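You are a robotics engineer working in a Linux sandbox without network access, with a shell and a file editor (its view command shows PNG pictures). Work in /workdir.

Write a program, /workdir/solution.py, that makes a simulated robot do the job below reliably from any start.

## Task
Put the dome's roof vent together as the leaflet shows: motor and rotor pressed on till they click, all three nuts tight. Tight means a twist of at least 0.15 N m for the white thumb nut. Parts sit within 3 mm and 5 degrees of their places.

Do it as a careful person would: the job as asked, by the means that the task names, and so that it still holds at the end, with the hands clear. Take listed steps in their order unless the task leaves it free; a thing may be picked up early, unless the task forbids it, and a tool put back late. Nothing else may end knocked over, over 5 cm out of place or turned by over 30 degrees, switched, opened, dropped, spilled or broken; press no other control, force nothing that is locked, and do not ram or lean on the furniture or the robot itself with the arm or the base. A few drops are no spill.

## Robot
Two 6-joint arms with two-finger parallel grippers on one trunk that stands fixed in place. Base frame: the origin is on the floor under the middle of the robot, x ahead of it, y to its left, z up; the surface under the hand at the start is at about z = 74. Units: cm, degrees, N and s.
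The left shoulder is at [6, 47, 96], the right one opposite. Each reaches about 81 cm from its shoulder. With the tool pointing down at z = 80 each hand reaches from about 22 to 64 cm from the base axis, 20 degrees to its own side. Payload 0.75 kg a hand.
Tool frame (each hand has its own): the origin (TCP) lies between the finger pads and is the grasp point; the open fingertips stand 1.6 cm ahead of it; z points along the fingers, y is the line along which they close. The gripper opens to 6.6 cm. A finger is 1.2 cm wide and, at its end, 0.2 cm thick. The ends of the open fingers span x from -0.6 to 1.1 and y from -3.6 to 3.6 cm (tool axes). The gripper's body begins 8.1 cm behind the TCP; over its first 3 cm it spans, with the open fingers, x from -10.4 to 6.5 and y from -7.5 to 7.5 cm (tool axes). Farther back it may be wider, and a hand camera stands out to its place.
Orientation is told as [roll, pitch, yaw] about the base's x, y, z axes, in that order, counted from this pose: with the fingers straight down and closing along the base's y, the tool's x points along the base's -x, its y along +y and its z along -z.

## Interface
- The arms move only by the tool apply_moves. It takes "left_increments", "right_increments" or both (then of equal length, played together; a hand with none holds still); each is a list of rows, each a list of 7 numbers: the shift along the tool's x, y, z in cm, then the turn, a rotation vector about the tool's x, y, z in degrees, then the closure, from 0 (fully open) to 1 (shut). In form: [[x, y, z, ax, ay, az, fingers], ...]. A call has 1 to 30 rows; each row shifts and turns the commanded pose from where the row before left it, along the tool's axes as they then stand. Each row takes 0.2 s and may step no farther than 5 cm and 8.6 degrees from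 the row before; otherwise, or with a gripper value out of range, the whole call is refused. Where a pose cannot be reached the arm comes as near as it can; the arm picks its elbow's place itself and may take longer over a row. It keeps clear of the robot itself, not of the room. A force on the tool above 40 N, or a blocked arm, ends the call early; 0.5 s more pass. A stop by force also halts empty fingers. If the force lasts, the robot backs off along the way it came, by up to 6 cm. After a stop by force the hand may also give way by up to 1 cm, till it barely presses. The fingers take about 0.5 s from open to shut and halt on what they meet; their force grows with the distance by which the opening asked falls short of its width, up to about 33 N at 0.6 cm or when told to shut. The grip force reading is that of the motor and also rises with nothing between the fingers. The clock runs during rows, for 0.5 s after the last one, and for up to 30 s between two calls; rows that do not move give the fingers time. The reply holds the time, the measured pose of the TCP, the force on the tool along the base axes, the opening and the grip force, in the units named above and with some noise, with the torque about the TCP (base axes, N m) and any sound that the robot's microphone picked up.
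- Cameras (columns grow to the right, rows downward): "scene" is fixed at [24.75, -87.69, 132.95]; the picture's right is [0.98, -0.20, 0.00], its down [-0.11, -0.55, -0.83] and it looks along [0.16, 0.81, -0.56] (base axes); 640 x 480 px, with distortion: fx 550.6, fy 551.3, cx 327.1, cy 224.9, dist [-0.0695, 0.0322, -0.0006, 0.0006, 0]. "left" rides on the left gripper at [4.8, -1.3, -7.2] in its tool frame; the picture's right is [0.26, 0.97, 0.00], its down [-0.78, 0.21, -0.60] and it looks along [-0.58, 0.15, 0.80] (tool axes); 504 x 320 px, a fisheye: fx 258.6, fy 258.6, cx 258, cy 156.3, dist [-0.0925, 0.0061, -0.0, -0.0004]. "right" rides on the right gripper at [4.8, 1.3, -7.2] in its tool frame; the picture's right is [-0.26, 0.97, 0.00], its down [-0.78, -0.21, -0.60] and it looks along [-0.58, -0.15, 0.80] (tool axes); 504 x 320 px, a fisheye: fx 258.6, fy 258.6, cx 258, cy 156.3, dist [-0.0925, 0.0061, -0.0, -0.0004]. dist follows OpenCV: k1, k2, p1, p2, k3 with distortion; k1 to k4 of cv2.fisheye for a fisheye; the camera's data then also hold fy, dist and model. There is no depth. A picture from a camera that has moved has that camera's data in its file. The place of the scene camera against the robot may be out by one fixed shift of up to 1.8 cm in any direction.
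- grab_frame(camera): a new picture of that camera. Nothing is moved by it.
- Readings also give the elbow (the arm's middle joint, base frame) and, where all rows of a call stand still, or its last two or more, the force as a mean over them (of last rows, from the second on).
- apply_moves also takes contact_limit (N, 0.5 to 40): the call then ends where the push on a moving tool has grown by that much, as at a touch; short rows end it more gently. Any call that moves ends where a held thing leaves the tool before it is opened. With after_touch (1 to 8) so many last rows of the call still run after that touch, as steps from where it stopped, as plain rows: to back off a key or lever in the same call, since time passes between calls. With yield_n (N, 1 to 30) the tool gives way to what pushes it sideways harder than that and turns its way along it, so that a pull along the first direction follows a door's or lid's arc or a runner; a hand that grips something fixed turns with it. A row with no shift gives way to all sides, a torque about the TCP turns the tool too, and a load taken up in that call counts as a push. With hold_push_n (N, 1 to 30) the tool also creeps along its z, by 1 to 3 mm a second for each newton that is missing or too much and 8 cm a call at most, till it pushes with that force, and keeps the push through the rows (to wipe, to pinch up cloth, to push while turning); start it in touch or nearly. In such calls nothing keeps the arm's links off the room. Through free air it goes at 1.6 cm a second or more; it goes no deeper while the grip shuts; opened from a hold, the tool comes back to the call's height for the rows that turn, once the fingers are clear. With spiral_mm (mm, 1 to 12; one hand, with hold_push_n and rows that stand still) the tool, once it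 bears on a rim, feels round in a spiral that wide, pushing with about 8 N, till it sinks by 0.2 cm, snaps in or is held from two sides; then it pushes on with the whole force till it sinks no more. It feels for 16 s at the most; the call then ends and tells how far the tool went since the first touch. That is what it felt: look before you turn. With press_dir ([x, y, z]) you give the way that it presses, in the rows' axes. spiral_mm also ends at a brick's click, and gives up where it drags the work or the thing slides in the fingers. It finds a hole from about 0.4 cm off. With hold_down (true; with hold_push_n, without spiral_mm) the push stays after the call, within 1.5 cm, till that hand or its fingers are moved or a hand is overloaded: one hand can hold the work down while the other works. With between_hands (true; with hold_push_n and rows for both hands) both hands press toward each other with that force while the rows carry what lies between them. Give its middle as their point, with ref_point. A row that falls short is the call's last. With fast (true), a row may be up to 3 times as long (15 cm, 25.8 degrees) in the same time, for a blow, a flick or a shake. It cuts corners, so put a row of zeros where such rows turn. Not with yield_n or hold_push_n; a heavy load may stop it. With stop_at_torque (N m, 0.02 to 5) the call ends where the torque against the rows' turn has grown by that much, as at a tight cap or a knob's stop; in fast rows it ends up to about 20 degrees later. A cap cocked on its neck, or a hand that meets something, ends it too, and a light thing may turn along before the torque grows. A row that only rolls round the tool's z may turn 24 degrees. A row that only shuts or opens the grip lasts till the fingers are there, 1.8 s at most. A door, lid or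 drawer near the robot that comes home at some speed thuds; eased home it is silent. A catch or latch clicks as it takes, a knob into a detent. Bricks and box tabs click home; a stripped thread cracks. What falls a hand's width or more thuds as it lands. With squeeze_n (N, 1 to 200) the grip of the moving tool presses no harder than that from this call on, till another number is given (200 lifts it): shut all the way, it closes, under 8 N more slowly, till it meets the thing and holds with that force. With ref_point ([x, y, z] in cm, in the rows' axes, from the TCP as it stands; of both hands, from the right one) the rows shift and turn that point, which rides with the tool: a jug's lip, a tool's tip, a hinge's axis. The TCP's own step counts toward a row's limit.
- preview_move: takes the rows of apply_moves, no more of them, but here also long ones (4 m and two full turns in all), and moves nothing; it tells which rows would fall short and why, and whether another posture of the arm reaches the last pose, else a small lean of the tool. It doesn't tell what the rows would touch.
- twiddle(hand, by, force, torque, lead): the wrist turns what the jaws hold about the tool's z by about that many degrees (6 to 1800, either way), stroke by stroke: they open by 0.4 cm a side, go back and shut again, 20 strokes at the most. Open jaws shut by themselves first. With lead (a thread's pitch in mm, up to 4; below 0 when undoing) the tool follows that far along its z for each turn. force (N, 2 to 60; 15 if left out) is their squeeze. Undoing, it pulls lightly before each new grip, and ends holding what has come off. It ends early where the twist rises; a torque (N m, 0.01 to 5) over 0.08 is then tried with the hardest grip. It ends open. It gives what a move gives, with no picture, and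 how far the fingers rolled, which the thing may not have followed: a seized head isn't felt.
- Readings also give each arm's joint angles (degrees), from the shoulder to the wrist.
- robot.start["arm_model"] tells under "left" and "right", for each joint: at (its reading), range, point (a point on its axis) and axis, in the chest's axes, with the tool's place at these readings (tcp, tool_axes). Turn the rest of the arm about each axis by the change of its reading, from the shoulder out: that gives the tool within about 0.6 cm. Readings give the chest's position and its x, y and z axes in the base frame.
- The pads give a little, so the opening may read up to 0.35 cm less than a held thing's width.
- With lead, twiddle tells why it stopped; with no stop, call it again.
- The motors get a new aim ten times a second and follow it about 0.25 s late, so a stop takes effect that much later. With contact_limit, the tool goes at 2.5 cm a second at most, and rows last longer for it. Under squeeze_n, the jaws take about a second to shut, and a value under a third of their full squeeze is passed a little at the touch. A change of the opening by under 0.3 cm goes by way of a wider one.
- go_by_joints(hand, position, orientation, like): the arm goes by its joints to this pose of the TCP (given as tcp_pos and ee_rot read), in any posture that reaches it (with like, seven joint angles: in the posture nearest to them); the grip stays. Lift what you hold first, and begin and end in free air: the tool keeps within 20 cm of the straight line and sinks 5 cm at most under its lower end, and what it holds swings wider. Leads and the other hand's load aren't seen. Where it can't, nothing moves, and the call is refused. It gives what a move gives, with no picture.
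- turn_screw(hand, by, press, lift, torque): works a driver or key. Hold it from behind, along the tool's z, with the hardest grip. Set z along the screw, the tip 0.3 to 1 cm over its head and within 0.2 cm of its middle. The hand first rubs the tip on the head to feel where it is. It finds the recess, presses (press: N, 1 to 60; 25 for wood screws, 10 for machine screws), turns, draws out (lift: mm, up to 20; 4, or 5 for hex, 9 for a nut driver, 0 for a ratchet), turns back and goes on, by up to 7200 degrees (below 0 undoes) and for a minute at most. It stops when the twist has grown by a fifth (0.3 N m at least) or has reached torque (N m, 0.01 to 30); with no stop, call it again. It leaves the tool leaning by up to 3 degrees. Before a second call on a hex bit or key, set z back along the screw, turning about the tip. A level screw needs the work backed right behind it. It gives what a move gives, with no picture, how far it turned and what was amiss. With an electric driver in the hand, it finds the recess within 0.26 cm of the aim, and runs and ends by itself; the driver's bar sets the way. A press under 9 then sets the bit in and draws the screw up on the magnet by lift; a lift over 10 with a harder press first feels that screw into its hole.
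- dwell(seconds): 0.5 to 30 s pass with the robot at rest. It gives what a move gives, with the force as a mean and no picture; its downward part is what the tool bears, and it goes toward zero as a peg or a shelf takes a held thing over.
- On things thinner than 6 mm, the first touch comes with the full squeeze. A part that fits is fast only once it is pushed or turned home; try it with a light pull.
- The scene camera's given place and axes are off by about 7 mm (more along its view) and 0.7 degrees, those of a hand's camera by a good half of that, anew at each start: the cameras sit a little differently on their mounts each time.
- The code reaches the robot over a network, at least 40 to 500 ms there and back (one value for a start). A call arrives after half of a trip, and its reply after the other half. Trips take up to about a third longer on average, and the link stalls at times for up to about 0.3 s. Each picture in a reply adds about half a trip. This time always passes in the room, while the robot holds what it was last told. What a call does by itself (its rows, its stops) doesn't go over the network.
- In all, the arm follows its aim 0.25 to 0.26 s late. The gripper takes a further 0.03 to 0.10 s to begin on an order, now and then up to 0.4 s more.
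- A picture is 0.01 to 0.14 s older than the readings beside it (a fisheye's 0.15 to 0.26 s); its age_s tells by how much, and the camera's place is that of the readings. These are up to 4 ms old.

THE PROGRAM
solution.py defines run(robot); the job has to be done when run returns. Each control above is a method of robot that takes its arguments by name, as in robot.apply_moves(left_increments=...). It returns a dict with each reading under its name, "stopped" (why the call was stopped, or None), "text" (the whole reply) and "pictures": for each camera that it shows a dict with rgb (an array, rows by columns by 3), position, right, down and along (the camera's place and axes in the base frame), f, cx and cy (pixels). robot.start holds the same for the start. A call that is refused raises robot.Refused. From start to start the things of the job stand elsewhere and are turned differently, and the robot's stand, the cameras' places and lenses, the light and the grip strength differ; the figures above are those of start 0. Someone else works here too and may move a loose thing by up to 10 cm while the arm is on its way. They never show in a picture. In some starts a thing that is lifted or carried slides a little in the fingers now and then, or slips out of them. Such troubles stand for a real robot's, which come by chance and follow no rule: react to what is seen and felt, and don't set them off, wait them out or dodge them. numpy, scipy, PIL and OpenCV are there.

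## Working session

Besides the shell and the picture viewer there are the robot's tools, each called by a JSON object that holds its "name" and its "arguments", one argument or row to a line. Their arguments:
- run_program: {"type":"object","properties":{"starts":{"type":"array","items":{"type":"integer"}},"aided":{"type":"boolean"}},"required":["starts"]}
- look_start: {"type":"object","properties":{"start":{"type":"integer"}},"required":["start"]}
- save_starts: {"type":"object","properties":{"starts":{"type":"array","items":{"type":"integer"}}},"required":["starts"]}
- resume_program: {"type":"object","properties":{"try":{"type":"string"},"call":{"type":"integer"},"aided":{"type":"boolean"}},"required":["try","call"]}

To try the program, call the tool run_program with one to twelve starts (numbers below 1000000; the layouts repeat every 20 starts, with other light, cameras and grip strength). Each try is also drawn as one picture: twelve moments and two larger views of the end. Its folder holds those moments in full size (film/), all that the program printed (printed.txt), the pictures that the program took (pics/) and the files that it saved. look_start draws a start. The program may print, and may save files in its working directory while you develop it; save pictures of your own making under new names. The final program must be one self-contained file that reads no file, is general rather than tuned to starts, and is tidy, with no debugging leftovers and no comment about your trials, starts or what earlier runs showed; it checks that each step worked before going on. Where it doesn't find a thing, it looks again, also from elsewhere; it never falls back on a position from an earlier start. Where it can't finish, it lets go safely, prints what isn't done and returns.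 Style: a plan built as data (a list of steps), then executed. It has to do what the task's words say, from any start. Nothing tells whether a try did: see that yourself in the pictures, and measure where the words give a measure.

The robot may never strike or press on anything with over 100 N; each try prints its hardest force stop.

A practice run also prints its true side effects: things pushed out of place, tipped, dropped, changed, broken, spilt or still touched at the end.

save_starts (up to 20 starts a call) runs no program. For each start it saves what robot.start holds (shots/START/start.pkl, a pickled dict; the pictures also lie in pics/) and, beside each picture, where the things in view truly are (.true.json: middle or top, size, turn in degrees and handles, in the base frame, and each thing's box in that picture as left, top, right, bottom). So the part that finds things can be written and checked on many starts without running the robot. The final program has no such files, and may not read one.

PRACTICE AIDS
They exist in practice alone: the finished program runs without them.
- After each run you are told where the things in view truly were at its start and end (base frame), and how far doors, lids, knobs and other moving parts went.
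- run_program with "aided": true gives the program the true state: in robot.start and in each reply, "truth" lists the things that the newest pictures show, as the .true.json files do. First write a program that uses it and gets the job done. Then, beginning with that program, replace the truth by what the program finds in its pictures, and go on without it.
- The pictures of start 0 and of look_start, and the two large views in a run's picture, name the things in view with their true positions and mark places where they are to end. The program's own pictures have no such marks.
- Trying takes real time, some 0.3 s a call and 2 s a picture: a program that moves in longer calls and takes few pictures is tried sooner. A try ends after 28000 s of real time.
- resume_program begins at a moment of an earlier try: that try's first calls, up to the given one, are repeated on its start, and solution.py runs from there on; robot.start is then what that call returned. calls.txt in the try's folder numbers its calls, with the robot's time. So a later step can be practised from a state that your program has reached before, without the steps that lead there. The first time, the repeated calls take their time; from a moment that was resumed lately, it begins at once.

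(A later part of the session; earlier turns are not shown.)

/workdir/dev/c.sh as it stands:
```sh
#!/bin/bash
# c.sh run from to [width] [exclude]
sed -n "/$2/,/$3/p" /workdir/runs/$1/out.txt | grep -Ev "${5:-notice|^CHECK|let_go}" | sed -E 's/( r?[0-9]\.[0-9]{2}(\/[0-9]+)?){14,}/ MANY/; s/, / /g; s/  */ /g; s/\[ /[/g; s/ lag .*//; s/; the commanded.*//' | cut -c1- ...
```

```bash
cd /workdir && cat src/d_parts.py
```

```text
# ---------------------------------------------------------------- the parts (cm, origin under the middle)

FLANGE_TOP, CUP_FLOOR, CUP_TOP, LEDGE, RIM_TOP, POST_TOP, STUD_TOP = 0.7, 0.8, 1.7, 3.4, 4.2, 6.24, 7.5
MOTOR_TOP, SHAFT_TOP, HUB_TOP, SCREEN_TOP, PLATE_TOP, KNOB_TOP, NUT_TOP = 2.43, 3.5, 1.93, 2.73, 0.38, 2.02, 1.65
STUDS = [6.8 * heading(angle) for angle in (0, 120, 240)]


def housing_shape():
    shape = Shape().ring(8.21, FLANGE_TOP, 1, count=96, name="flange").ring(5.61, LEDGE, 1, side=1)
    shape.ring(4.757, RIM_TOP, -1, count=72).ring(5.057, RIM_TOP, 1, count=72)
    shape.ring(2.018, CUP_TOP, 1, count=36, name="cup").ring(1.56, CUP_TOP, -1, side=-1, count=24)
    shape.solid(4.79, 5.03, 0, RIM_TOP).solid(4.8, 5.6, LEDGE - 0.3, LEDGE)
    shape.solid(1.68, 1.95, 0, CUP_TOP).solid(4.8, 8.2, 0, FLANGE_TOP)
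    for stud in STUDS:
        shape.wall(0.703, 1.2, POST_TOP - 0.5, at=stud, count=10, name="post")
        shape.ring(0.66, POST_TOP, 1, at=stud, count=14, name="post")
        shape.solid(0, 0.68, 0, POST_TOP, stud).solid(0, 0.25, 0, STUD_TOP, stud)
        for side in (1, -1):
            offset = 0.31 * side * np.cross(UP, unit(stud)) + 0.67 * UP
            shape.line(2.3 * unit(stud) + offset, 4.4 * unit(stud) + offset, -side, name="spoke")
    return shape


def motor_shape():
    shape = Shape().ring(1.49, MOTOR_TOP, name="top").ring(1.535, 0, side=1, count=24, foot=True)
    shape.ring(1.6, 2.02, side=1, name="band").ring(1.6, 1.235, side=1, name="band")
    return shape.wall(1.6, 0.4, 2.0).solid(0, 1.45, 0, MOTOR_TOP).solid(0, 0.17, 0, SHAFT_TOP)


def rotor_shape():
    shape = Shape().ring(1.187, HUB_TOP, count=32, name="hub").solid(0, 1.15, 0, HUB_TOP)
    for angle in range(0, 360, 72):
        root_low, tip_low, tip_high, root_high = np.array(
            [[2, -1.19, 0.19], [4.067, -1.666, 0.18], [4.067, 1.666, 0.87], [2, 1.19, 0.84]]) @ turn([0, 0, angle]).T
        shape.line(root_low, tip_low).line(tip_low, tip_high, count=7).line(tip_high, root_high)
    return shape


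def screen_shape():
    inner, outer, foot = 5.18, 5.557, 0.06
    shape = Shape().ring(outer, SCREEN_TOP, count=96).ring(inner, SCREEN_TOP, count=96)
    shape.ring(outer, foot, -1, side=1, count=96).ring(inner, foot, 1, side=-1, count=96)
    return shape.solid(inner, outer, foot, SCREEN_TOP)


def hood_shape():
    shape = Shape().ring(8.215, PLATE_TOP, 1, count=96, name="plate").ring(2.08, KNOB_TOP, -1)
    shape.solid(0, 2.66, 0, KNOB_TOP).solid(0, 8.2, 0, PLATE_TOP)
    for angle in range(0, 360, 30):
        for radius, half, shade, count in ((5.475, 1.1, -1, 4), (3.03, 0.5, 1, 2)):
            middle, across = radius * heading(angle) + 0.435 * UP, half * heading(angle + 90)
            shape.line(middle - across, middle + across, shade, count)
        for side in (1, -1):
            along, offset = heading(angle + 15), 0.1 * side * heading(angle + 105) + 0.435 * UP
            shape.line(3.4 * along + offset, 5.4 * along + offset, -side, count=3)
    for stud in STUDS:
        shape.ring(0.33, PLATE_TOP, -1, at=stud, count=12, name="hole")
    return shape


def nut_shape():
    shape = Shape().ring(1.258, NUT_TOP).ring(0.319, NUT_TOP, -1, count=16, name="hole")
    shape.ring(1.258, 0.7, side=1, count=32, foot=True).wall(1.28, 0.8, 1.55, count=4).solid(0, 1.25, 0.7, NUT_TOP)
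    shape.ring(0.82, 0, side=1, count=28, name="stem", foot=True).ring(0.319, 0, -1, count=16, name="hole")
    return shape.wall(0.84, 0.05, 0.65, count=4, name="stem").solid(0, 0.82, 0, 0.7)


@dataclass(eq=False)
class Part:
    """A kind of part: its looks, how it is held and where it goes on the housing."""
    name: str
    shape: Shape
    radius: float
    height: float
    mark: tuple            # the ring by which it is spotted: radius, z, blur, colour weights, sidedness, contrast
    paint: tuple           # a ring on which its colour stands out: radius, z, colour weights, contrast
    leans: tuple           # the angles from upright at which it may come to rest
    least: float           # the lowest score of a fit that counts as seeing it
    period: float = 0.0    # the turn after which it looks the same, 0 if it is round
    opening: float = 6.6   # of the fingers as they come down on it
    width: float = 0.0     # of the fingers when they hold it
    hold: tuple = (0, 0, 0)  # where the fingers grip it: ahead of, left of and above its origin
    most_tilt: float = 0.0  # of the hand that fits it
    entry: float = 0.0     # height at which it first meets what it goes on
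    seat: float = 0.0      # height at which it belongs
    snaps: bool = False    # whether it clicks into its seat
    ledges: tuple = (0,)   # the heights at which it may come to rest if it falls on the vent
    cover: Shape = None    # what it hides of other things, if that is more than its shape does

    def __post_init__(self):
        self.cover = self.cover or self.shape

    @property
    def small(self):
        return self.radius < 2

    def middle(self, place):
        return apply(place, self.height / 2 * UP)

    def spread(self, shift, angle):
        """The likely error of its pose, for a fit."""
        return [shift, shift, shift, angle, angle, 2 * angle if self.period else 0.1]


LIGHT, ORANGE = np.ones(3) / 3, np.array([1.0, 0.0, -1.0])
HOUSING = Part("housing", housing_shape(), 8.2, 8.3, (8.2, 0.7, 0.2, LIGHT, 1, 0.03), (7.5, 0.7, LIGHT, 0.2),
               leans=(0,), least=0.56, period=120)
MOTOR = Part("motor", motor_shape(), 1.6, SHAFT_TOP, (1.5, 2.4, 0.12, LIGHT, 2, 0.015), (1.6, 1.63, -ORANGE, 0.2),
             leans=(0, 30, 60, 90, 120, 150), least=0.6,
             opening=5.5, width=3.06, hold=(0.0, 0, 1.8), most_tilt=10, entry=CUP_TOP, seat=CUP_FLOOR,
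             snaps=True, ledges=(0, 1.2))
ROTOR = Part("rotor", rotor_shape(), 4.4, HUB_TOP, (4.2, 0.5, 0.9, ORANGE, 1, 0.15), (3.0, 0.5, ORANGE, 0.6),
             leans=(0, 15, 30, 45), least=0.6, period=72,
             opening=5.0, width=2.24, hold=(0.0, 0, 1.5), most_tilt=10, entry=CUP_FLOOR + SHAFT_TOP, seat=3.3,
             snaps=True, ledges=(0, 2, 4.3), cover=Shape().solid(0, 4.3, 0.2, 0.8).solid(0, 1.2, 0, HUB_TOP))
SCREEN = Part("screen", screen_shape(), 5.6, SCREEN_TOP, (5.4, 1.4, 0.3, LIGHT, 2, 0.03), (5.37, 2.6, -LIGHT, 0.1),
              leans=(0, 10, 20, 30, 45), least=0.64,
              opening=3.0, width=0.32, hold=(0.0, -5.37, 1.9), most_tilt=12, entry=RIM_TOP, seat=LEDGE, ledges=(0, 2, 4.3))
HOOD = Part("hood", hood_shape(), 8.2, KNOB_TOP, (5.5, 0.44, 0.3, -ORANGE, 1, 0.05), (4.3, 0.44, -ORANGE, 0.25),
            leans=(0, 12, 25), least=0.55, period=120,
            opening=6.6, width=5.25, hold=(0.0, 0, 1.3), most_tilt=42, entry=STUD_TOP, seat=POST_TOP, ledges=(1.5, 4, 7.5))
NUT = Part("nut", nut_shape(), 1.3, NUT_TOP, (1.26, 1.65, 0.12, LIGHT, 1, 0.03), (0.9, 1.2, LIGHT, 0.1),
           leans=(0, 30, 60, 90, 120, 150, 180), least=0.72,
           opening=4.5, width=2.33, hold=(-0.1, 0, 1.1), most_tilt=2, entry=STUD_TOP, seat=POST_TOP + PLATE_TOP, ledges=(0, 6.6))

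WITH_MOTOR = HOUSING.shape.carrying(MOTOR.shape, MOTOR.seat * UP)
WITH_ROTOR = HOUSING.shape.carrying(ROTOR.cover, ROTOR.seat * UP)
WITH_SCREEN = WITH_ROTOR.carrying(SCREEN.shape, SCREEN.seat * UP)
WITH_HOOD = WITH_SCREEN.carrying(HOOD.shape, HOOD.seat * UP)


# ---------------------------------------------------------------- finding parts

TABLE = 74.0
CELL = 0.2
CLEAR = 0.87  # a score that leaves no doubt
SCATTER = np.vstack([np.zeros(6), np.random.default_rng(0).normal(size=(63, 6))])
BENCH = np.stack(np.meshgrid(np.arange(18, 68, CELL), np.arange(-54, 26, CELL), [TABLE]), -1)[:, :, 0]
WORKTOP = (BENCH[..., 0] < 60) & (BENCH[..., 1] > -48)  # the part of it in front of the leaflet and the other things


def hints(picture, part, lift, count):
    """The spots on the bench, or lift above it, where the picture looks most like the part's ring."""
    radius, z, blur, tint, sidedness, faint = part.mark
    pixels = picture.project(apply(inverse(picture.camera), BENCH + (lift + z) * UP))
    flat = cv2.GaussianBlur(np.log(sample(picture.smooth, pixels) + 25) @ tint, (0, 0), blur / CELL)
    along_y, along_x = np.gradient(flat * blur / CELL)
    slope = along_x + 1j * along_y
    field = (slope / np.hypot(np.abs(slope), faint)) ** sidedness * picture.shows(pixels)
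    steps = CELL * np.arange(-int(1.5 * radius / CELL), int(1.5 * radius / CELL) + 1)
    inward = -steps - 1j * steps[:, None]
    ring = np.exp(-0.5 * ((np.abs(inward) - radius) / (0.08 + 0.025 * radius)) ** 2)
    kernel = ring * np.exp(1j * sidedness * np.angle(inward)) / ring.sum()
    score = sum(cv2.filter2D(half(field), -1, half(kernel), borderType=cv2.BORDER_CONSTANT) for half in (np.real, np.imag))
    score, spots = score * WORKTOP, []
    while len(spots) < count and score.max() > 0.25:
        spots.append(BENCH[np.unravel_index(score.argmax(), score.shape)])
        score[norm(BENCH - spots[-1]) < max(2.0, 0.5 * radius)] = 0
    return [spot + lift * UP for spot in spots]


def best(fits):
    """The best of some fits; holes count extra, as they alone tell the hood's like-looking turns apart."""
    return max(fits, key=lambda fit: fit.score + 0.3 * fit.share("hole"))


def spun(place, period):
    """A pose turned in small steps through all the ways that look different."""
    return [place @ pose(rotation=turn([0, 0, yaw])) for yaw in np.arange(-period / 2, period / 2, 5)] or [place]


def track(sight, guess, spread, reach, reaches=(6, 4, 3, 2, 2), tries=1):
    """The best fit within reach pixels of a guess; while that is poor, more starts are tried all over the spread."""
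    fits = []
    for draw in SCATTER[:tries] * spread:
        start = guess @ pose(draw[:3], turn(draw[3:]))
        fits += [Fit([sight], place, spread, reaches, guess) for place in (start, sweep(sight, start, reach)[1])]
        if best(fits).score > CLEAR:
            break
    return best(fits)


def recognise(sight, spot, period):
    """The best fit of an upright shape near a spot, whichever way it is turned."""
    eye = sight.camera[:3, 3]

    def centred(place, reach):
        score, place = sweep(sight, place, reach)
        ray = place[:3, 3] - eye
        return score, shifted(place, ray * (spot[2] - place[2, 3]) / min(ray[2], -1))
    _, middle = centred(pose(spot), 12)
    if period:
        turned = (centred(place, 4) for place in spun(pose(spot), period) + spun(middle, period))
        starts = [place for _, place in sorted(turned, key=lambda found: -found[0])[:8]]
    else:
        starts = [pose(spot), middle] + [shifted(middle, 0.011 * norm(spot - eye) * heading(way)) for way in range(0, 360, 60)]
    return best(Fit([sight], start, [2, 2, 0.3, 0.7, 0.7, 10 if period else 0.1]) for start in starts)


def tinges(sight, place, radius, z, angles=range(0, 360, 15)):
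    """The colours, as logarithms, round a ring about a part's axis."""
    points = apply(inverse(sight.camera) @ place, [radius * heading(angle) + z * UP for angle in angles])
    return np.log(sample(sight.picture.smooth, sight.picture.project(points)) + 25)


def shows_shaft(sight, place):
    """Whether a dark shaft stands out from the top of a motor supposed to be at a place."""
    shaft = np.concatenate([tinges(sight, place, 0.1, z) for z in np.linspace(MOTOR_TOP, SHAFT_TOP, 4)[:-1]])
    return np.max((tinges(sight, place, 1.05, MOTOR_TOP).mean(0) - shaft) @ LIGHT) > 0.25


def convincing(sight, part, fit):
    """Whether a fit shows the part itself and not something like it."""
    def tinge(radius, z):
        return np.median(tinges(sight, fit.place, radius, z), 0)
    eye = apply(inverse(fit.place), sight.camera[:3, 3])
    if fit.score < part.least or norm(eye) > 52 or fit.count < min(0.5 * sight.shape.outline(eye)[-1].sum(), 70):
        return False
    if part is MOTOR:
        top = tinges(sight, fit.place, 1.05, MOTOR_TOP)
        band = tinges(sight, fit.place, 1.6, 1.63, bearing(eye) + np.linspace(-35, 35, 9))
        plain = np.abs(top - np.roll(top, 2, 0)).mean()
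        blue = np.median((tinge(2.6, 0) - band) @ ORANGE) > 0.25 and np.median((top.mean(0) - band) @ ORANGE) > 0.2
        return abs(top.mean(0) @ ORANGE) < 0.4 and (plain < 0.2 if blue else plain < 0.11 and fit.share("top") > 0.6)
    if part is ROTOR:
        return (tinge(0.7, HUB_TOP) - tinge(5.5, 0)) @ ORANGE > 0.15
    if part is SCREEN:
        wall = tinge(5.37, SCREEN_TOP / 2)
        return (tinge(7.5, 0) - wall) @ LIGHT > 0.03 and (tinge(3.3, 0) - wall) @ LIGHT > -0.1
    if part is NUT:
        return fit.share("hole") > 0.6 and (tinge(0.8, NUT_TOP) - tinge(0, NUT_TOP)) @ LIGHT > 0.12
    return True


def sightings(picture, part, near=()):
    """Fits of all parts of a kind that stand upright in a picture, the clearest first."""
    sight, found = Sight(picture, part.shape), []
    fits = [recognise(sight, spot, part.period) for spot in [*near, *hints(picture, part, 0, 10 if part.small else 3)]]
    if part.radius > 5:
        fits = [track(sight, fit.place, part.spread(0.5, 2), 8, tries=8) for fit in fits if fit.score > 0.45]
    for fit in sorted(fits, key=lambda fit: -fit.score):
        if convincing(sight, part, fit) and all(apart(fit.place, other.place) > 2 for other in found):
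            found.append(fit)
    return found if part is NUT else found[:1]


def rummage(sight, part, middle):
    """Fits of a part that lies any way up with its middle near a point: the best one for each way that it may lean."""
    starts, foot, found = [], pose(-part.height / 2 * UP), []
    for lean in part.leans:
        ways = max(round(np.sin(np.radians(lean)) * (15 if part.small else 24)), 1)
        for way in np.arange(ways) * 360 / ways:
            starts += [sweep(sight, place @ foot, 20) for place in spun(pose(middle, turn(lean * heading(way))), part.period)]
    starts.sort(key=lambda start: -start[0])
    fits = [Fit([sight], start, part.spread(0.4 if part.small else 1.5, 10), (8, 6, 4, 3, 2, 2)) for _, start in starts[:30]]
    while fits:
        found.append(best(fits))
        fits = [fit for fit in fits if lean_of(inverse(found[-1].place) @ fit.place) > 20]
    return found


def agreed(sights, part, place):
    """The fit of a part to several pictures at once, all of whose cameras but the last may be out by some millimetres."""
    for reach in (16, 4, 2):
        places = [track(sight, place, part.spread(0.4, 0.02), reach).place for sight in sights]
        moved = [Sight(sight.picture, sight.shape, shifted(sight.camera, gap(places[-1], seen)[:3]), sight.covers)
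                 for sight, seen in zip(sights, places)]
        fit = Fit(moved, places[-1], part.spread(0.5, 10))
        place = fit.place
    return fit


def painted(sight, part, place):
    """How much of its colour a part shows at a place, at whatever lean: 1 or more where that leaves no doubt."""
    radius, z, tint, contrast = part.paint
    ground = np.log(np.median(sight.picture.smooth[sight.picture.usable > 0], 0) + 25)
    return np.quantile((tinges(sight, place, radius, z) - ground) @ tint, 0.8) / contrast


def leads(sights, part, lifts):
    """The poses in which a fallen part may lie, on the bench or lifted off it by so much, the likeliest first."""
    fits, places = [], []
    for sight in sights:
        for spot in (spot for lift in lifts for spot in hints(sight.picture, part, lift, 8 if part.small else 2)):
            if norm(spot - sight.camera[:3, 3]) < 38:
                fit = rummage(sight, part, part.middle(pose(spot)))[0]
                fits += [fit] * bool(fit.score > 0.85 * part.least and fit.count > 40 and painted(sight, part, fit.place) > 0.4)
    for fit in sorted(fits, key=lambda fit: -fit.score):
        places += [fit.place] * all(norm(part.middle(fit.place) - part.middle(other)) > 2 for other in places)
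    return places


def lying(sights, part, middle):
    """The pose of a part that lies any way up near a point, from pictures taken from several sides; or None."""
    fit = best(agreed(sights, part, fit.place) for sight in sights for fit in rummage(sight, part, middle)[:4])
    sure = fit.score > part.least and fit.count > 150 and max(painted(sight, part, fit.place) for sight in sights) > 1
    return fit.place if sure else None
```

```bash
cd /workdir && for s in 230 235 239; do echo "##### $s"; dev/c.sh 050_start$s "==" "Not done" 200 | tail -45; done
```

```text
##### 230
 77 sits 0.81/332 TRUE [46.2 -14.9 77.0] y-131 t39 | [48.1 -12.4 77.8] y-86 t0 
 leads ['[46.1 -14.3 75.7] t165' '[47.4 -11.7 77. ] t162'] TRUE motor [46.2 -14.9 77.0] y-131 t39
> 79 130.1 take motor [47.19 -12.23 78.7 ] y47.0 t[6.1 16.3]
 approach right lean 0 cost 0 aside 0 handlean 0 tilt -0 graze 0
 87 inspect 0.76/304 a0.58/180/t173/p0.8 TRUE [46.2 -14.9 77.0] y-131 t39 | [48.1 -12.4 77.8] y-86 t0 
 leads ['[46.8 -14.1 75.7] t157' '[47.8 -11.3 76.7] t164'] TRUE motor [46.2 -14.9 77.0] y-131 t39
 leads ['[47.5 -13.9 75.5] t146' '[47.2 6.1 76.6] t120' '[46.4 4.6 77.8] t121' '[50.2 5.1 75.9] t146' '[40.2 20.3 75. ] t68' '[47.4 8.7 75.2] t145' '[46.7 -35.7 78.7] t121' '[45.3 -34. 76. ] t122' '[3
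> 111 215.9 take motor [46.96 -14.69 76.93] y-50.2 t[18.7 25.8]
 approach right lean 0 cost 63 aside 45 handlean 16 tilt -16 graze 3
 approach left lean 0 cost inf 
 119 inspect [46.61 -13.14 75.96] y-3.7 t[-25.5 -25.4] 0.81/339 a0.79/233/t39/p2.7 a0.59/221/t149/p3.0 a0.57/155/t11/p3.7 a0.65/125/t170/p1.7 a0.56/176/t164/p1.4 a0.62/262/t40/p2.6 a0.61/190/t158/p2.0
 approach right lean 39 cost 100 aside 1 handlean 25 tilt -14 graze 4
 123 close_in RAISED 0.81/26 TRUE [47.0 -14.4 76.9] y-128 t38 | [48.9 -11.8 77.8] y-85 t0 
press the motor into its cup till it clicks: the right hand came down on something
> 123 269.7 recover
 128 overlook True 0.79/387 TRUE [48.9 -11.8 77.8] y-85 t0 b[-0.2 0.1 2.6 -0.6]
 130 sits 0.80/329 TRUE [47.0 -14.4 76.9] y-128 t38 | [48.9 -11.8 77.8] y-85 t0 
 leads ['[46.8 -13.8 75.5] t168' '[48. -11.1 76.9] t162'] TRUE motor [47.0 -14.4 76.9] y-128 t38
Traceback (most recent call last):
 File "solution.py" line 1907 in run
 main(spy)
 ~~~~^^^^^
 File "solution.py" line 1765 in run
 if not carry_out(job *step):
 ~~~~~~~~~^^^^^^^^^^^^
 File "solution.py" line 1897 in carry_out
 return _carry(job name *a)
 File "solution.py" line 1755 in carry_out
 action(job *arguments)
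 ~~~~~~^^^^^^^^^^^^^^^^^
 File "solution.py" line 1519 in mount
 self.set_on(part)
 ~~~~~~~~~~~^^^^^^
 File "solution.py" line 1505 in set_on
 self.fetch(part)
 ~~~~~~~~~~^^^^^^
 File "solution.py" line 1198 in fetch
 place = next(places None)
 File "solution.py" line 1151 in seek
 for picture in self.views([self.right self.left]):
 ~~~~~~~~~~^^^^^^^^^^^^^^^^^^^^^^^^^
 File "solution.py" line 1945 in views
 if SEEKS[0] > 2: raise RuntimeError('end')
 ^^^^^^^^^^^^^^^^^^^^^^^^^
RuntimeError: end
##### 235
== find the housing and the parts
 5 overlook True 0.80/394 TRUE [48.2 -14.2 77.8] y-90 t0 b[-0.1 -0.2 2.2 -1.6]
== press the motor into its cup till it clicks
> 9 16.1 take motor [29.35 -17.19 74.06] y0.0 t[0. -0.]
 11 inspect [28.97 -17.34 74.22] y-0.0 t[-0. -0.] r0.73 r0.52 r0.73 r0.55 TRUE [28.9 -17.8 75.7] y-101 t0 | [48.2 -14.2 77.8] y-90 t0 
 19 close_in 0.80/106 0.84/105 0.91/75 G [0.11 0.02 2.99] [0.5 -0.3] TRUE [28.8 -17.7 75.8] y-101 t1 | [48.2 -14.2 77.8] y-90 t0 
DROP motor 22 9/13 [50.8 -13.2 76.1] t83
press the motor into its cup till it clicks: the motor left the fingers
> 22 34.4 recover
 25 overlook True 0.80/380 TRUE [48.2 -14.2 77.8] y-90 t0 b[-0. -0.2 2.2 -1.8]
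 27 sits 0.78/329 r0.55 TRUE [50.8 -13.2 76.1] y-71 t83 | [48.2 -14.2 77.8] y-90 t0 
 leads ['[50.8 -12.1 76.2] t82'] TRUE motor [50.8 -13.2 76.1] y-71 t83
> 29 40.7 take motor [52.37 -11.48 75.98] y-45.1 t[-52.5 -21.6]
 approach right lean 0 cost 16 aside -15 handlean 10 tilt 10 graze 1
 37 inspect [52.51 -11.6 75.92] y-57.4 t[-52. -22.7] 0.81/310 a0.83/283/t82/p4.5 a0.83/278/t82/p4.6 a0.58/307/t98/p4.5 a0.83/281/t82/p4.5 TRUE [50.8 -13.2 76.1] y-71 t83 | [48.2 -14.2 77.8] y-90 t0 
 approach right lean 82 cost 59 aside -14 handlean 26 tilt -56 graze 0
 54 close_in 0.84/86 0.88/80 0.85/77 0.87/59 G [-1.2 -0.01 2. ] [47.4 0.6] TRUE [50.8 -13.2 76.1] y-71 t82 | [48.2 -14.2 77.8] y-90 t0 
> 54 90.3 put_down right
press the motor into its cup till it clicks: the right hand came down on something
> 56 95.6 recover
> 57 97.7 put_down right
press the motor into its cup till it clicks: the right hand came down on something
> 58 99.4 recover
 63 overlook False 0.03/385 TRUE [26.0 -14.1 77.8] y-59 t0 b[-0. -0.2 2.4 -1.9]
 67 overlook True 0.83/406 TRUE [26.0 -14.1 77.8] y-59 t0 b[-0. -0.2 2.2 -1.8]
 69 sits 0.77/351 r0.56 TRUE [27.0 -11.5 75.8] y-22 t83 | [26.0 -14.1 77.8] y-59 t0 
> 81 142.4 take motor [58.64 -37.9 73.91] y-0.0 t[-0. 0.]
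 83 inspect r0.89 0.88/161 TRUE [27.0 -11.5 75.8] y-22 t83 | [26.0 -14.1 77.8] y-59 t0 
 leads [] TRUE motor [27.0 -11.5 75.8] y-22 t83
 leads ['[24.7 -14.2 76.2] t138' '[27.2 -11.1 75.8] t77' '[46. 4.2 77.6] t125' '[50.3 3.7 75.8] t146' '[41.8 19.9 75.1] t67' '[46.2 9.2 75.3] t142' '[50.3 7.1 76.2] t133' '[47.1 2.4 76.3] t131' '[28.5
> 95 180.5 take motor [24.97 -15.32 77.49] y24.5 t[-9.7 37.4]
 approach right lean 0 cost 8 aside -30 handlean 2 tilt -2 graze 1
 103 inspect 0.83/336 a0.57/254/t159/p0.5 a0.63/195/t163/p0.4 a0.58/249/t160/p0.4 a0.57/250/t21/p0.4 a0.61/280/t154/p0.6 a0.62/225/t153/p0.4 TRUE [27.0 -11.5 75.8] y-22 t83 | [26.0 -14.1 77.8] y-59 t0
> 103 226.5 take motor [27.82 -9.5 75.44] y-16.4 t[-20.9 -51.9]
 approach right lean 0 cost 19 aside 0 handlean 14 tilt 14 graze 1
 approach left lean 0 cost 94 aside 0 handlean 14 tilt 14 graze 4
 111 inspect [27.76 -9.2 75.37] y-16.9 t[-19.4 -53.5] 0.80/287 a0.77/273/t83/p5.6 a0.77/273/t83/p5.6 a0.77/273/t83/p5.6 TRUE [27.0 -11.5 75.8] y-22 t83 | [26.0 -14.1 77.8] y-59 t0 
 approach right lean 83 cost 97 aside 11 handlean 16 tilt -68 graze 2
 126 close_in 0.86/81 0.90/83 0.82/83 0.83/57 G [-1.56 -0.03 1.84] [52.7 1.5] TRUE [26.9 -10.6 75.8] y-24 t82 | [25.6 -13.2 77.8] y-62 t0 
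> 126 269.6 put_down right
press the motor into its cup till it clicks: the right hand came down on something
> 127 273.8 recover
> 128 275.9 put_down right
press the motor into its cup till it clicks: the right hand came down on something
Not done: press the motor into its cup till it clicks; press the rotor onto the shaft till it clicks; set the screen on its ledge; set the hood on the studs; start the first nut; tighten the first nut
##### 239
 30 gauge [0.06 0.03 2.02] y104.9 t[-0.6 0.2] 0.86/75 0.77/200 G [0.51 0.03 2.78] [-0.2 -0. ] TRUE [48.2 -14.3 77.6] y-72 t1 | [48.2 -14.2 77.8] y-90 t0 
 32 gauge [0.01 -0.09 0.99] y104.8 t[-0.2 0.6] 0.87/66 0.75/192 G [0.49 0.03 2.81] [0.1 -0.2] TRUE [48.1 -14.2 76.6] y-73 t0 | [48.2 -14.2 77.8] y-90 t0 
 ! 33 42.6 apply_moves {'heard': 'snap'}
== press the rotor onto the shaft till it clicks
> 37 47.9 take rotor [33.19 -32.35 74.06] y39.7 t[-0. 0.]
 39 inspect [33.97 -32.69 74.08] y-32.6 t[0. 0.1] r0.89 r0.89 TRUE [34.1 -33.0 75.0] y-104 t0 | [48.2 -14.2 77.8] y-90 t0 
 48 close_in 0.83/107 0.82/101 0.86/75 G [0.38 -0. 2.54] [-0.1 0.5] TRUE [34.2 -32.9 75.0] y-104 t0 | [48.2 -14.2 77.8] y-90 t0 
DROP rotor 51 13/15 [46.0 -15.7 79.5] t18
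press the rotor onto the shaft till it clicks: the rotor left the fingers
> 51 65.1 recover
 57 overlook False 0.51/460 TRUE [48.2 -14.2 77.8] y-90 t0 b[-0.2 0. 1.9 -0. ]
 63 overlook False 0.51/464 TRUE [48.2 -14.2 77.8] y-90 t0 b[-0.2 0. 1.9 -0. ]
 69 overlook False 0.52/460 TRUE [48.2 -14.2 77.8] y-90 t0 b[-0.2 0. 1.9 -0. ]
 73 overlook False 0.55/469 TRUE [48.2 -14.2 77.8] y-90 t0 b[-0.2 0. 1.9 -0. ]
 77 overlook False 0.51/464 TRUE [48.2 -14.2 77.8] y-90 t0 b[-0.2 0. 1.9 -0. ]
 81 overlook False 0.52/463 TRUE [48.2 -14.2 77.8] y-90 t0 b[-0.2 0. 1.9 -0. ]
 85 overlook False 0.52/463 TRUE [48.2 -14.2 77.8] y-90 t0 b[-0.2 0. 1.9 -0. ]
press the rotor onto the shaft till it clicks: the housing was not found
> 85 116.4 recover
 87 overlook False 0.52/466 TRUE [48.2 -14.2 77.8] y-90 t0 b[-0.2 0. 1.9 -0. ]
 93 overlook False 0.51/465 TRUE [48.2 -14.2 77.8] y-90 t0 b[-0.2 0. 1.9 -0. ]
 99 overlook False 0.52/464 TRUE [48.2 -14.2 77.8] y-90 t0 b[-0.2 0. 1.9 -0. ]
 103 overlook False 0.54/470 TRUE [48.2 -14.2 77.8] y-90 t0 b[-0.2 0. 1.9 -0. ]
 107 overlook False 0.54/459 TRUE [48.2 -14.2 77.8] y-90 t0 b[-0.2 0. 1.9 -0. ]
 111 overlook False 0.50/470 TRUE [48.2 -14.2 77.8] y-90 t0 b[-0.2 0. 1.9 -0. ]
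 115 overlook False 0.54/465 TRUE [48.2 -14.2 77.8] y-90 t0 b[-0.2 0. 1.9 -0. ]
press the rotor onto the shaft till it clicks: the housing was not found
> 115 163.7 recover
 117 overlook False 0.52/467 TRUE [48.2 -14.2 77.8] y-90 t0 b[-0.2 0. 1.9 -0. ]
 123 overlook False 0.53/468 TRUE [48.2 -14.2 77.8] y-90 t0 b[-0.2 0. 1.9 -0. ]
 129 overlook False 0.51/462 TRUE [48.2 -14.2 77.8] y-90 t0 b[-0.2 0. 1.9 -0. ]
 135 overlook False 0.52/459 TRUE [48.2 -14.2 77.8] y-90 t0 b[-0.2 0. 1.9 -0. ]
 139 overlook False 0.54/468 TRUE [48.2 -14.2 77.8] y-90 t0 b[-0.2 0. 1.9 -0. ]
 143 overlook False 0.54/469 TRUE [48.2 -14.2 77.8] y-90 t0 b[-0.2 0. 1.9 -0. ]
press the rotor onto the shaft till it clicks: the housing was not found
> 143 208.9 recover
 145 overlook False 0.52/467 TRUE [48.2 -14.2 77.8] y-90 t0 b[-0.2 0. 1.9 -0. ]
 151 overlook False 0.52/463 TRUE [48.2 -14.2 77.8] y-90 t0 b[-0.2 0. 1.9 -0. ]
 157 overlook False 0.52/465 TRUE [48.2 -14.2 77.8] y-90 t0 b[-0.2 0. 1.9 -0. ]
 161 overlook False 0.54/470 TRUE [48.2 -14.2 77.8] y-90 t0 b[-0.2 0. 1.9 -0. ]
 165 overlook False 0.51/455 TRUE [48.2 -14.2 77.8] y-90 t0 b[-0.2 0. 1.9 -0. ]
 169 overlook False 0.54/471 TRUE [48.2 -14.2 77.8] y-90 t0 b[-0.2 0. 1.9 -0. ]
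 173 overlook False 0.53/458 TRUE [48.2 -14.2 77.8] y-90 t0 b[-0.2 0. 1.9 -0. ]
press the rotor onto the shaft till it clicks: the housing was not found
Not done: press the rotor onto the shaft till it clicks; set the screen on its ledge; set the hood on the studs; start the first nut; tighten the first nut; start the second nut; tighten the second nu
```

```bash
cd /workdir && cat dev/drop.py; cat dev/spy.py | head -120
```

```text
DROPS = {'motor': 1, 'rotor': 1, 'screen': 1, 'hood': 1, 'nut': 3}; SEED = 0; LATE = 0.3
_play = Hand.play; RNG = [None]
def play(self, steps, **options):
    spy = SPY[0]
    if RNG[0] is None:
        key = int(abs(spy._r.start['left_tcp_pos'][0] * 100)); RNG[0] = np.random.default_rng(key + SEED)
        if callable(DROPS): globals()['DROPS'] = DROPS(RNG[0])
    st = [f.name for f in traceback.extract_stack()]
    if self.load and DROPS.get(self.load.name) and 'travel' in st and 'put_down' not in st and len(steps) > 5:
        DROPS[self.load.name] -= 1
        k = int(RNG[0].uniform(LATE, 1) * len(steps)) - 1
        rows = [np.round([*s[:3, 3], *turn_of(s), 1.0 if i < k else max(1 - (self.width + 1.2) / FULL_WIDTH, 0)], 5).tolist() for i, s in enumerate(steps[:k + 2])]
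        self.call('apply_moves', **{self.side + '_increments': rows})
        spy.dwell(seconds=1.5); spy.grab_frame(camera='scene')
        print('DROP', self.load.name, spy.n, '%d/%d' % (k, len(steps)), ' | '.join('%s t%g' % (t['centre'], t['tilt']) for t in spy.true(self.load.name)))
        self.command, self.adrift = self.arm.forward(self.joints)[0], True
        return 'the held thing left the tool'
    return _play(self, steps, **options)
Hand.play = play


import pickle, sys, time, traceback, os
np.set_printoptions(precision=2, suppress=True, linewidth=250)
LOG = []; ABORT = True; SPY = [None]; MAXTROUBLE = 99
def desc(T): return 'None' if T is None else '%s y%.1f t%s' % (T[:3, 3], bearing(T[:3, 0]), np.degrees(T[:2, 2]).round(1))
class Spy:
    def __init__(self, robot):
        self._r = robot; self.Refused = robot.Refused; self.start = dict(robot.start); self.n = 0
        self.truth = robot.start.get('truth'); self.t = 0
        self.f = open('moves.txt', 'w'); SPY[0] = self
    def __getattr__(self, name):
        if name.startswith('__'): raise AttributeError(name)
        def call(**k):
            r = getattr(self._r, name)(**k); self.n += 1
            self.truth = r.get('truth', self.truth); self.t = r.get('t', self.t)
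            if name != 'grab_frame' and 't' in r:
                s = 'left' if 'left_increments' in k or k.get('hand') == 'left' else 'right'
                extra = {a: b for a, b in r.items() if not a.startswith(('left_', 'right_', 'chest', 'stopped in', 'stops so far', 'left joints', 'right joints')) and a not in ('t', 'text', 'pictures', 'truth') and b is not None}
                st = [f.name for f in traceback.extract_stack() if f.name not in ('call', 'play', 'send', 'follow', 'wrapper')][-3:]
                print(self.n, r['t'], '/'.join(st), s[0], *['%s=%s' % (a[-4:], len(b) if 'incr' in a else np.round(b, 2)) for a, b in k.items() if name != 'go_by_joints' and not isinstance(b, str)], r[s + '_tcp_pos'], r[s + '_ee_rot'], 'F', r[s + '_ft_force'], 'T', r[s + '_torque'], 'w', r[s + '_width'], r[s + '_gripper_force'], extra or '', file=self.f, flush=True)
                if extra: print('   !', self.n, r['t'], name, extra)
                if ABORT and any(w in str(extra) for w in ('other arm', 'leant', 'blocked')): raise RuntimeError('abort')
            elif r.get('heard'): print('   !', self.n, name, r['heard'])
            return r
        return call
    def true(self, word):
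        return [t for t in self.truth or [] if word in t['name']]
    def tell(self, *words):
        return ' | '.join('%s %s y%g t%g' % (t['name'].split()[-1], t['centre'], t['yaw'], t['tilt']) for w in words for t in self.true(w))
_look = Hand.look
def look(self):
    p = _look(self)
    LOG.append(dict(n=self.robot.n, side=self.side, rgb=p.rgb.astype(np.uint8), camera=p.camera.copy(), mount=self.mount.copy(), width=self.width, truth=self.robot.truth,
                    load=self.load and self.load.name, grasp=self.grasp.copy(), site=JOB[0].site, site_left=JOB[0].site_from_left, wanted=[w.name for w in JOB[0].wanted], turned=dict(JOB[0].turned),
                    lens=(p.focal, p.middle, p.dist), where=[f.name for f in traceback.extract_stack() if f.name != 'wrapper'][-7:-1]))
    return p
Hand.look = look
JOB = [None]; JL = []
_call = Hand.call
def call(self, control, **k):
    r = _call(self, control, **k)
    if control == 'apply_moves' and not self.adrift:
        jac = self.arm.forward(self.joints)[1]
        tau = np.degrees(jac[:3]).T @ np.array(r[self.side + '_ft_force']) / 100 + jac[3:].T @ np.array(r[self.side + '_torque'])
        JL.append((self.side, self.robot.n, self.arm.solve(self.command, self.joints) - self.joints, tau, self.joints, self.force))
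    return r
Hand.call = call
_track = track
def track(sight, guess, *a, **k):
    f = _track(sight, guess, *a, **k); SC.append('%.2f/%d' % (f.score, f.count)); return f
_recognise = recognise
def recognise(*a, **k):
    f = _recognise(*a, **k)
    if f.score > .5: SC.append('r%.2f' % f.score)
    return f
SC = []
_rummage = rummage
def rummage(sight, part, middle):
    n = len(SC); f = _rummage(sight, part, middle); del SC[n:]; return f
_agreed = agreed
def agreed(sights, part, place):
    n = len(SC); f = _agreed(sights, part, place); del SC[n:]
    if f.score > .55: SC.append('a%.2f/%d/t%.0f/p%.1f' % (f.score, f.count, lean_of(f.place), max(painted(s, part, f.place) for s in sights)))
    return f
_leads = leads
def leads(sights, part, lifts):
    r = _leads(sights, part, lifts); print('   leads', ['%s t%.0f' % (part.middle(p).round(1), lean_of(p)) for p in r], 'TRUE', SPY[0].tell(part.name)); return r
_approach = Job.approach
def approach(self, hand, part, place):
    c, t = _approach(self, hand, part, place)
    if lean_of(place) > 1 or self.by_vent(part, place): print('   approach', hand.side, 'lean %.0f cost %.0f' % (lean_of(place), c), '' if t is None else 'aside %.0f handlean %.0f tilt %.0f graze %d' % (wrap(bearing(t[:3, 1]) - 90 - hand.facing(place)), 180 - lean_of(t), bearing(-(inverse(t) @ place)[[2, 0], 2]), self.grazing(t, self.opening_for(part, place))))
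    return c, t
Job.approach = approach
def short(x):
    if isinstance(x, Part): return x.name
    if isinstance(x, Hand): return x.side
    if isinstance(x, np.ndarray): return desc(x) if x.shape == (4, 4) else str(x)
    if isinstance(x, (list, tuple)): return '[' + ', '.join(map(short, x)) + ']'
    if isinstance(x, float): return '%.2f' % x
    return str(x) if isinstance(x, (int, str, bool, np.bool_)) else ''
def watch(name, before=False):
    fn = getattr(Job, name, None)
    if not fn: return
    def wrapper(self, *a, **k):
        spy = SPY[0]
        if before: print('>', spy.n, spy.t, name, *map(short, a)); return fn(self, *a, **k)
        SC.clear(); r = 'RAISED'
        try:
            r = fn(self, *a, **k); return r
        finally:
            R = self.right; w = R.load.name if R.load else next((x.name for x in a if isinstance(x, Part)), 'nut')
            tr = ' | '.join('%s y%g t%g' % (t['centre'], t['yaw'], t['tilt']) for t in spy.true(w) + spy.true('housing') if 'nut' not in t['name'] or min(norm(t['centre'][:2] - h.tool[:2, 3]) for h in (R, self.left)) < 4)
            print('  ', spy.n, name, short(r), ' '.join(SC) if name != 'notice' else ' '.join('%s%s' % (k.name[0], p[:2, 3].round(1)) for k, p in self.loose), 'G %s %s' % (R.grasp[:3, 3], np.degrees(R.grasp[:2, 2]).round(1)) if R.load else '', 'TRUE ' + tr if tr and name != 'notice' else '', 'b%s' % R.bias[1:5].round(1) if name == 'overlook' else 'L%.0f R%.0f z%.2f tw%.2f %.0f' % (self.left.force[2], R.force[2], R.tool[2, 3] - TABLE - NUT.seat - FINGER_TIP, R.twist, self.turned[a[0]]) if name in ('stroke', 'wring') else '')
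    setattr(Job, name, wrapper)
for _n in ('gauge', 'overlook', 'notice', 'sits', 'stroke', 'inspect', 'close_in', 'comes_along', 'see_nut', 'wring'): watch(_n)
for _n in ('take', 'put_down', 'insert', 'hold_down', 'recover', 'stand_by', 'let_go', 'set_upright', 'place_vent'): watch(_n, True)
PARTS = {p.name: p for p in (HOUSING, MOTOR, ROTOR, SCREEN, HOOD, NUT)}
SHAPES = [HOUSING.shape, WITH_MOTOR, WITH_ROTOR, WITH_SCREEN, WITH_HOOD]
class Pk(pickle.Pickler):
    def persistent_id(self, o):
        if isinstance(o, Part): return o.name
        if isinstance(o, Shape): return SHAPES.index(o) if o in SHAPES else 4
class Upk(pickle.Unpickler):
    def persistent_load(self, i): return PARTS[i] if isinstance(i, str) else SHAPES[i]
def checkpoint(job, tag):
    d = {k: v for k, v in job.__dict__.items() if k not in ('left', 'right')}
    for h in (job.left, job.right): d[h.side] = {k: v for k, v in h.__dict__.items() if k not in ('robot', 'arm', 'pair')}
    d['n'] = SPY[0].n; d['model'] = SPY[0].start['arm_model']
    with open('ck%s.pkl' % tag, 'wb') as f: Pk(f).dump(d)
    print('CHECK', tag, SPY[0].n, 't', SPY[0].t, 'real %.0f' % (time.time() - T0), 'lag', job.right.lag.ravel().round(1))
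RESUME = FRESH = None; T0 = time.time(); LAST = 99
_init = Job.__init__
def init(self, robot):
    _init(self, robot); JOB[0] = self
    print([(h.calibrated, h.mount[:3, 3]) for h in (self.right, self.left)])
    if RESUME:
        d = Upk(open('/workdir/runs/%s/ck%d.pkl' % RESUME, 'rb')).load()
        for h in (self.left, self.right): h.__dict__.update(d.pop(h.side))
        robot.n = d.pop('n') + 3; d.pop('model'); self.__dict__.update(d)
```

```bash
cd /workdir && sed -n 120,200p dev/spy.py; ls runs/050_start235 runs/050_start235/film; awk '$1>=44 && $1<=60' runs/050_start235/moves.txt | cut -c1-220
```

```text
        robot.n = d.pop('n') + 3; d.pop('model'); self.__dict__.update(d)
        for k in self.tight: self.vent = self.vent.carrying(NUT.shape, STUDS[k] + NUT.seat * UP)
Job.__init__ = init
_carry = carry_out
def carry_out(job, name, *a):
    i = [s[0] for s in PLAN].index(name)
    if RESUME and i < RESUME[1] or i > LAST: return True
    checkpoint(job, i); print('==', name)
    return _carry(job, name, *a)
def spied(main):
    def run(robot):
        spy = Spy(robot)
        if RESUME or FRESH:
            spy.start = dict(robot.dwell(seconds=0.5))
            spy.start['arm_model'] = pickle.load(open('/workdir/shots/%d/start.pkl' % FRESH, 'rb'))['arm_model'] if FRESH else Upk(open('/workdir/runs/%s/ck%d.pkl' % RESUME, 'rb')).load()['model']
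            spy.start['pictures'] = {c: robot.grab_frame(camera=c)['pictures'][c] for c in ('left', 'right')}
        out = sys.stdout; sys.stdout = open('out.txt', 'w', buffering=1)
        try:
            main(spy)
        except Exception:
            traceback.print_exc(file=sys.stdout)
        finally:
            sys.stdout = out
            for r in LOG: r['png'] = cv2.imencode('.png', r.pop('rgb'))[1]
            pickle.dump(JL, open('joints.pkl', 'wb')); pickle.dump(LOG, open('log.pkl', 'wb'))
            print(''.join([l[:130].rstrip() + "\n" for l in open('out.txt') if l[0].isalpha() and not l.startswith(('CHECK', 'Traceback'))][-2:]), 'real %.0f cpu %.0f' % (time.time() - T0, time.process_time()))
    return run
run = spied(run)
runs/050_start235:
calls.txt
ck0.pkl
ck1.pkl
film
film.png
joints.pkl
log.pkl
moves.txt
out.txt
pics
printed.txt
solution.py

runs/050_start235/film:
00_0s.png
01_21s.png
02_32s.png
03_56s.png
04_78s.png
05_95s.png
06_106s.png
07_132s.png
08_155s.png
09_213s.png
10_242s.png
11_279s.png
44 82.8 close_in/settle/move r ents=1 [50.52, -13.28, 76.9] [-1.6, -24.3, 24.4] F [6.5, 5.7, -2.4] T [-0.21, 0.12, -0.04] w 4.51 0.0 
45 83.6 close_in/settle/move r ents=1 [50.5, -13.27, 76.9] [-1.6, -24.3, 24.4] F [2.6, 3.2, -2.9] T [0.03, -0.03, 0.01] w 4.51 0.0 
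46 84.5 close_in/settle/move r ents=1 [50.54, -13.47, 76.89] [-2.1, -24.0, 24.2] F [-1.8, -1.8, -2.8] T [0.02, -0.04, -0.01] w 4.51 0.1 
47 85.4 close_in/settle/move r ents=1 [50.46, -13.27, 76.86] [-1.4, -24.3, 24.3] F [6.1, 5.6, -2.7] T [-0.17, 0.1, -0.02] w 4.51 0.0 
49 86.6 close_in/settle/move r ents=1 [50.53, -13.41, 76.88] [-1.8, -24.5, 24.2] F [-4.2, -3.8, -0.5] T [0.14, -0.09, 0.02] w 4.51 0.0 
50 87.5 close_in/settle/trim r ents=1 [50.51, -13.18, 76.9] [-1.3, -24.6, 24.4] F [3.5, 2.7, -0.9] T [-0.17, 0.18, -0.01] w 4.51 0.0 
51 88.4 close_in/settle/trim r ents=1 [50.6, -13.3, 76.93] [-1.8, -24.8, 24.7] F [0.7, -0.5, -1.1] T [0.18, -0.12, 0.04] w 4.51 0.2 
53 90.3 take/close_in/grip r ents=1 [50.59, -13.33, 76.93] [-1.7, -24.7, 24.5] F [1.2, 0.8, 0.2] T [0.07, -0.14, 0.0] w 3.04 32.0 
55 94.5 put_down/travel/move r ents=15 [31.04, -9.59, 80.63] [-2.4, 36.6, 57.0] F [-6.2, -10.7, 20.8] T [-0.1, 0.19, -0.07] w 3.04 32.5 
56 95.6 put_down/settle/move r ents=2 [31.37, -9.08, 80.59] [-2.3, 35.3, 57.1] F [-7.4, -14.3, 27.0] T [-0.46, 0.33, 0.04] w 3.04 32.1 
57 97.7 carry_out/recover/move r ents=7 [31.36, -9.16, 82.58] [-2.6, 35.9, 56.9] F [2.3, 5.1, -6.7] T [0.26, -0.12, 0.02] w 3.04 32.2 
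58 99.4 put_down/travel/move r ents=4 [31.08, -9.37, 80.51] [-1.9, 36.5, 57.4] F [2.9, 2.9, 23.5] T [-0.31, 0.39, 0.01] w 3.04 32.5 
59 100.3 let_go/bear/move r ents=1 [31.11, -9.34, 80.51] [-1.8, 36.4, 57.5] F [-0.2, -0.9, 4.0] T [0.17, -0.05, 0.03] w 3.04 31.8 
60 101.3 recover/let_go/grip r ents=1 [31.13, -9.35, 80.52] [-1.8, 36.4, 57.6] F [-0.7, -1.4, 0.6] T [-0.04, 0.03, 0.0] w 4.45 0.0 
```

```bash
cd /workdir && dev/c.sh 050_start230 "==" "Traceb" 260 | head -40; cat dev/v.py | head -50
```

```text
== find the housing and the parts
 5 overlook True 0.87/374 TRUE [47.7 -12.8 77.8] y-88 t0 b[-0. -0.1 2.5 -0.8]
== press the motor into its cup till it clicks
> 9 14.4 take motor [29.08 -19.55 74.19] y0.0 t[-0. 0.]
 11 inspect [29.91 -19.84 74.19] y-0.0 t[-0.1 -0.1] r0.71 r0.54 r0.71 r0.57 TRUE [30.0 -20.4 75.7] y-117 t0 | [47.7 -12.8 77.8] y-88 t0 
 19 close_in 0.77/101 0.83/101 0.88/80 G [0.54 -0.01 2.92] [0. 0.2] TRUE [30.0 -20.4 75.7] y-116 t0 | [47.7 -12.8 77.8] y-88 t0 
DROP motor 22 10/13 [32.7 -20.5 75.7] t0
press the motor into its cup till it clicks: the motor left the fingers
> 22 31.2 recover
 25 overlook True 0.84/381 TRUE [47.7 -12.8 77.8] y-88 t0 b[0. -0.1 2.7 -0.8]
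 27 sits 0.80/315 r0.63 TRUE [32.7 -20.5 75.7] y-128 t0 | [47.7 -12.8 77.8] y-88 t0 
 leads ['[52.8 2.1 76. ] t44'] TRUE motor [32.7 -20.5 75.7] y-128 t0
> 31 50.0 take motor [32.5 -19.94 74.04] y-0.0 t[0. 0.]
 33 inspect [32.57 -19.92 74.13] y-0.0 t[0.1 -0. ] r0.73 r0.54 r0.73 r0.52 r0.56 r0.51 TRUE [32.7 -20.5 75.7] y-128 t0 | [47.7 -12.8 77.8] y-88 t0 
 44 close_in 0.80/103 0.88/103 0.89/78 G [0.49 0.01 2.88] [0. -0.2] TRUE [32.7 -20.6 75.8] y-128 t0 | [47.7 -12.8 77.8] y-88 t0 
DROP motor 47 9/11 [45.7 -15.4 77.0] t40
press the motor into its cup till it clicks: the motor left the fingers
> 47 69.2 recover
 53 overlook True 0.80/380 TRUE [47.7 -12.9 77.8] y-88 t0 b[0. -0.2 2.6 -0.8]
 55 sits 0.80/327 r0.54 TRUE [45.7 -15.4 77.0] y-133 t40 | [47.7 -12.9 77.8] y-88 t0 
 leads ['[45.5 -14.7 75.5] t167' '[47.8 -12.5 75.9] t153'] TRUE motor [45.7 -15.4 77.0] y-133 t40
> 57 78.4 take motor [45.33 -15.09 77.19] y48.6 t[4.8 11.9]
 approach right lean 0 cost 71 aside -75 handlean 22 tilt 22 graze 3
 approach left lean 0 cost inf 
 65 inspect [46.2 -14.22 75.9 ] y-5.2 t[-27.7 -23.6] 0.86/209 a0.60/155/t175/p3.1 a0.58/172/t19/p3.1 a0.62/113/t161/p1.6 a0.56/166/t161/p4.1 a0.76/285/t39/p2.9 a0.63/184/t159/p3.1 a0.58/97/t155/p0.8 a0.60/171/t25/p1.5 a0.63/163/t163/p4.1 a0.58/227/t145/p3.6 TR
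 approach right lean 39 cost 97 aside 0 handlean 23 tilt -16 graze 4
 70 close_in RAISED 0.83/24 TRUE [46.2 -14.9 77.0] y-131 t39 | [48.1 -12.4 77.8] y-87 t0 
press the motor into its cup till it clicks: the right hand came down on something
> 70 121.4 recover
 75 overlook True 0.80/392 TRUE [48.1 -12.4 77.8] y-86 t0 b[0.1 -0.3 2.3 -0.5]
 77 sits 0.81/332 TRUE [46.2 -14.9 77.0] y-131 t39 | [48.1 -12.4 77.8] y-86 t0 
 leads ['[46.1 -14.3 75.7] t165' '[47.4 -11.7 77. ] t162'] TRUE motor [46.2 -14.9 77.0] y-131 t39
> 79 130.1 take motor [47.19 -12.23 78.7 ] y47.0 t[6.1 16.3]
 approach right lean 0 cost 0 aside 0 handlean 0 tilt -0 graze 0
 87 inspect 0.76/304 a0.58/180/t173/p0.8 TRUE [46.2 -14.9 77.0] y-131 t39 | [48.1 -12.4 77.8] y-86 t0 
 leads ['[46.8 -14.1 75.7] t157' '[47.8 -11.3 76.7] t164'] TRUE motor [46.2 -14.9 77.0] y-131 t39
 leads ['[47.5 -13.9 75.5] t146' '[47.2 6.1 76.6] t120' '[46.4 4.6 77.8] t121' '[50.2 5.1 75.9] t146' '[40.2 20.3 75. ] t68' '[47.4 8.7 75.2] t145' '[46.7 -35.7 78.7] t121' '[45.3 -34. 76. ] t122' '[31.1 -6.8 75.6] t36' '[37.3 -32.2 75.7] t154' '[34. 0.7 75.6]
> 111 215.9 take motor [46.96 -14.69 76.93] y-50.2 t[18.7 25.8]
 approach right lean 0 cost 63 aside 45 handlean 16 tilt -16 graze 3
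 approach left lean 0 cost inf 
from dims import *
PARTS = {p.name: p for p in (HOUSING, MOTOR, ROTOR, SCREEN, HOOD, NUT)}
def built(r):
    w=r['wanted']
    return WITH_HOOD if 'hood' not in w else WITH_SCREEN if 'screen' not in w else WITH_ROTOR if 'rotor' not in w else WITH_MOTOR if 'motor' not in w else HOUSING.shape
def at(L,n): return [r for r in L if r['n']>=n][0]
def tr(r,w): return [t for t in r['truth'] if w in t['name']]
if __name__=='__main__':
    ims=[]
    for a in sys.argv[1].split(','):
        if ':' in a: run,a=a.split(':');L=log(run)
        r=at(L,int(a));P=pic(r);cov=[];im=None
        if r['load'] and r['side']=='right':
            p=PARTS[r['load']];cov=[(p.shape,P.tool@r['grasp'])];im=draw(Sight(P,p.shape),P.tool@r['grasp'],2,gamma=.75)
        S=Sight(P,built(r),covers=cov);f=track(S,r['site'] if r['side']=='right' or r['site_left'] is None else r['site_left'],[1,1,.5,1,1,3],24)
        im=draw(S,f.place,2,img=im,gamma=.75);cv2.putText(im,'%d %.2f'%(r['n'],f.score),(4,20),0,.6,(0,255,255));ims.append(im)
    mont(ims,'/workdir/pics/b.png',2,float(sys.argv[2]) if len(sys.argv)>2 else .9)
```

```bash
cd /workdir && python3 -c "
import cv2,numpy as np
ims=[cv2.imread('runs/050_start235/film/'+n) for n in ('04_78s.png','05_95s.png','06_106s.png','11_279s.png')]
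print(ims[0].shape)
cv2.imwrite('pics/b.png',cv2.resize(np.vstack([np.hstack(ims[:2]),np.hstack(ims[2:])]),None,fx=.9,fy=.9))
"; sed -n 54,57p runs/050_start235/calls.txt | cut -c1-1800
```

```text
(400, 640, 3)
54 90.5 s grab_frame
55 94.5 s apply_moves
56 95.6 s apply_moves
57 97.7 s apply_moves
```

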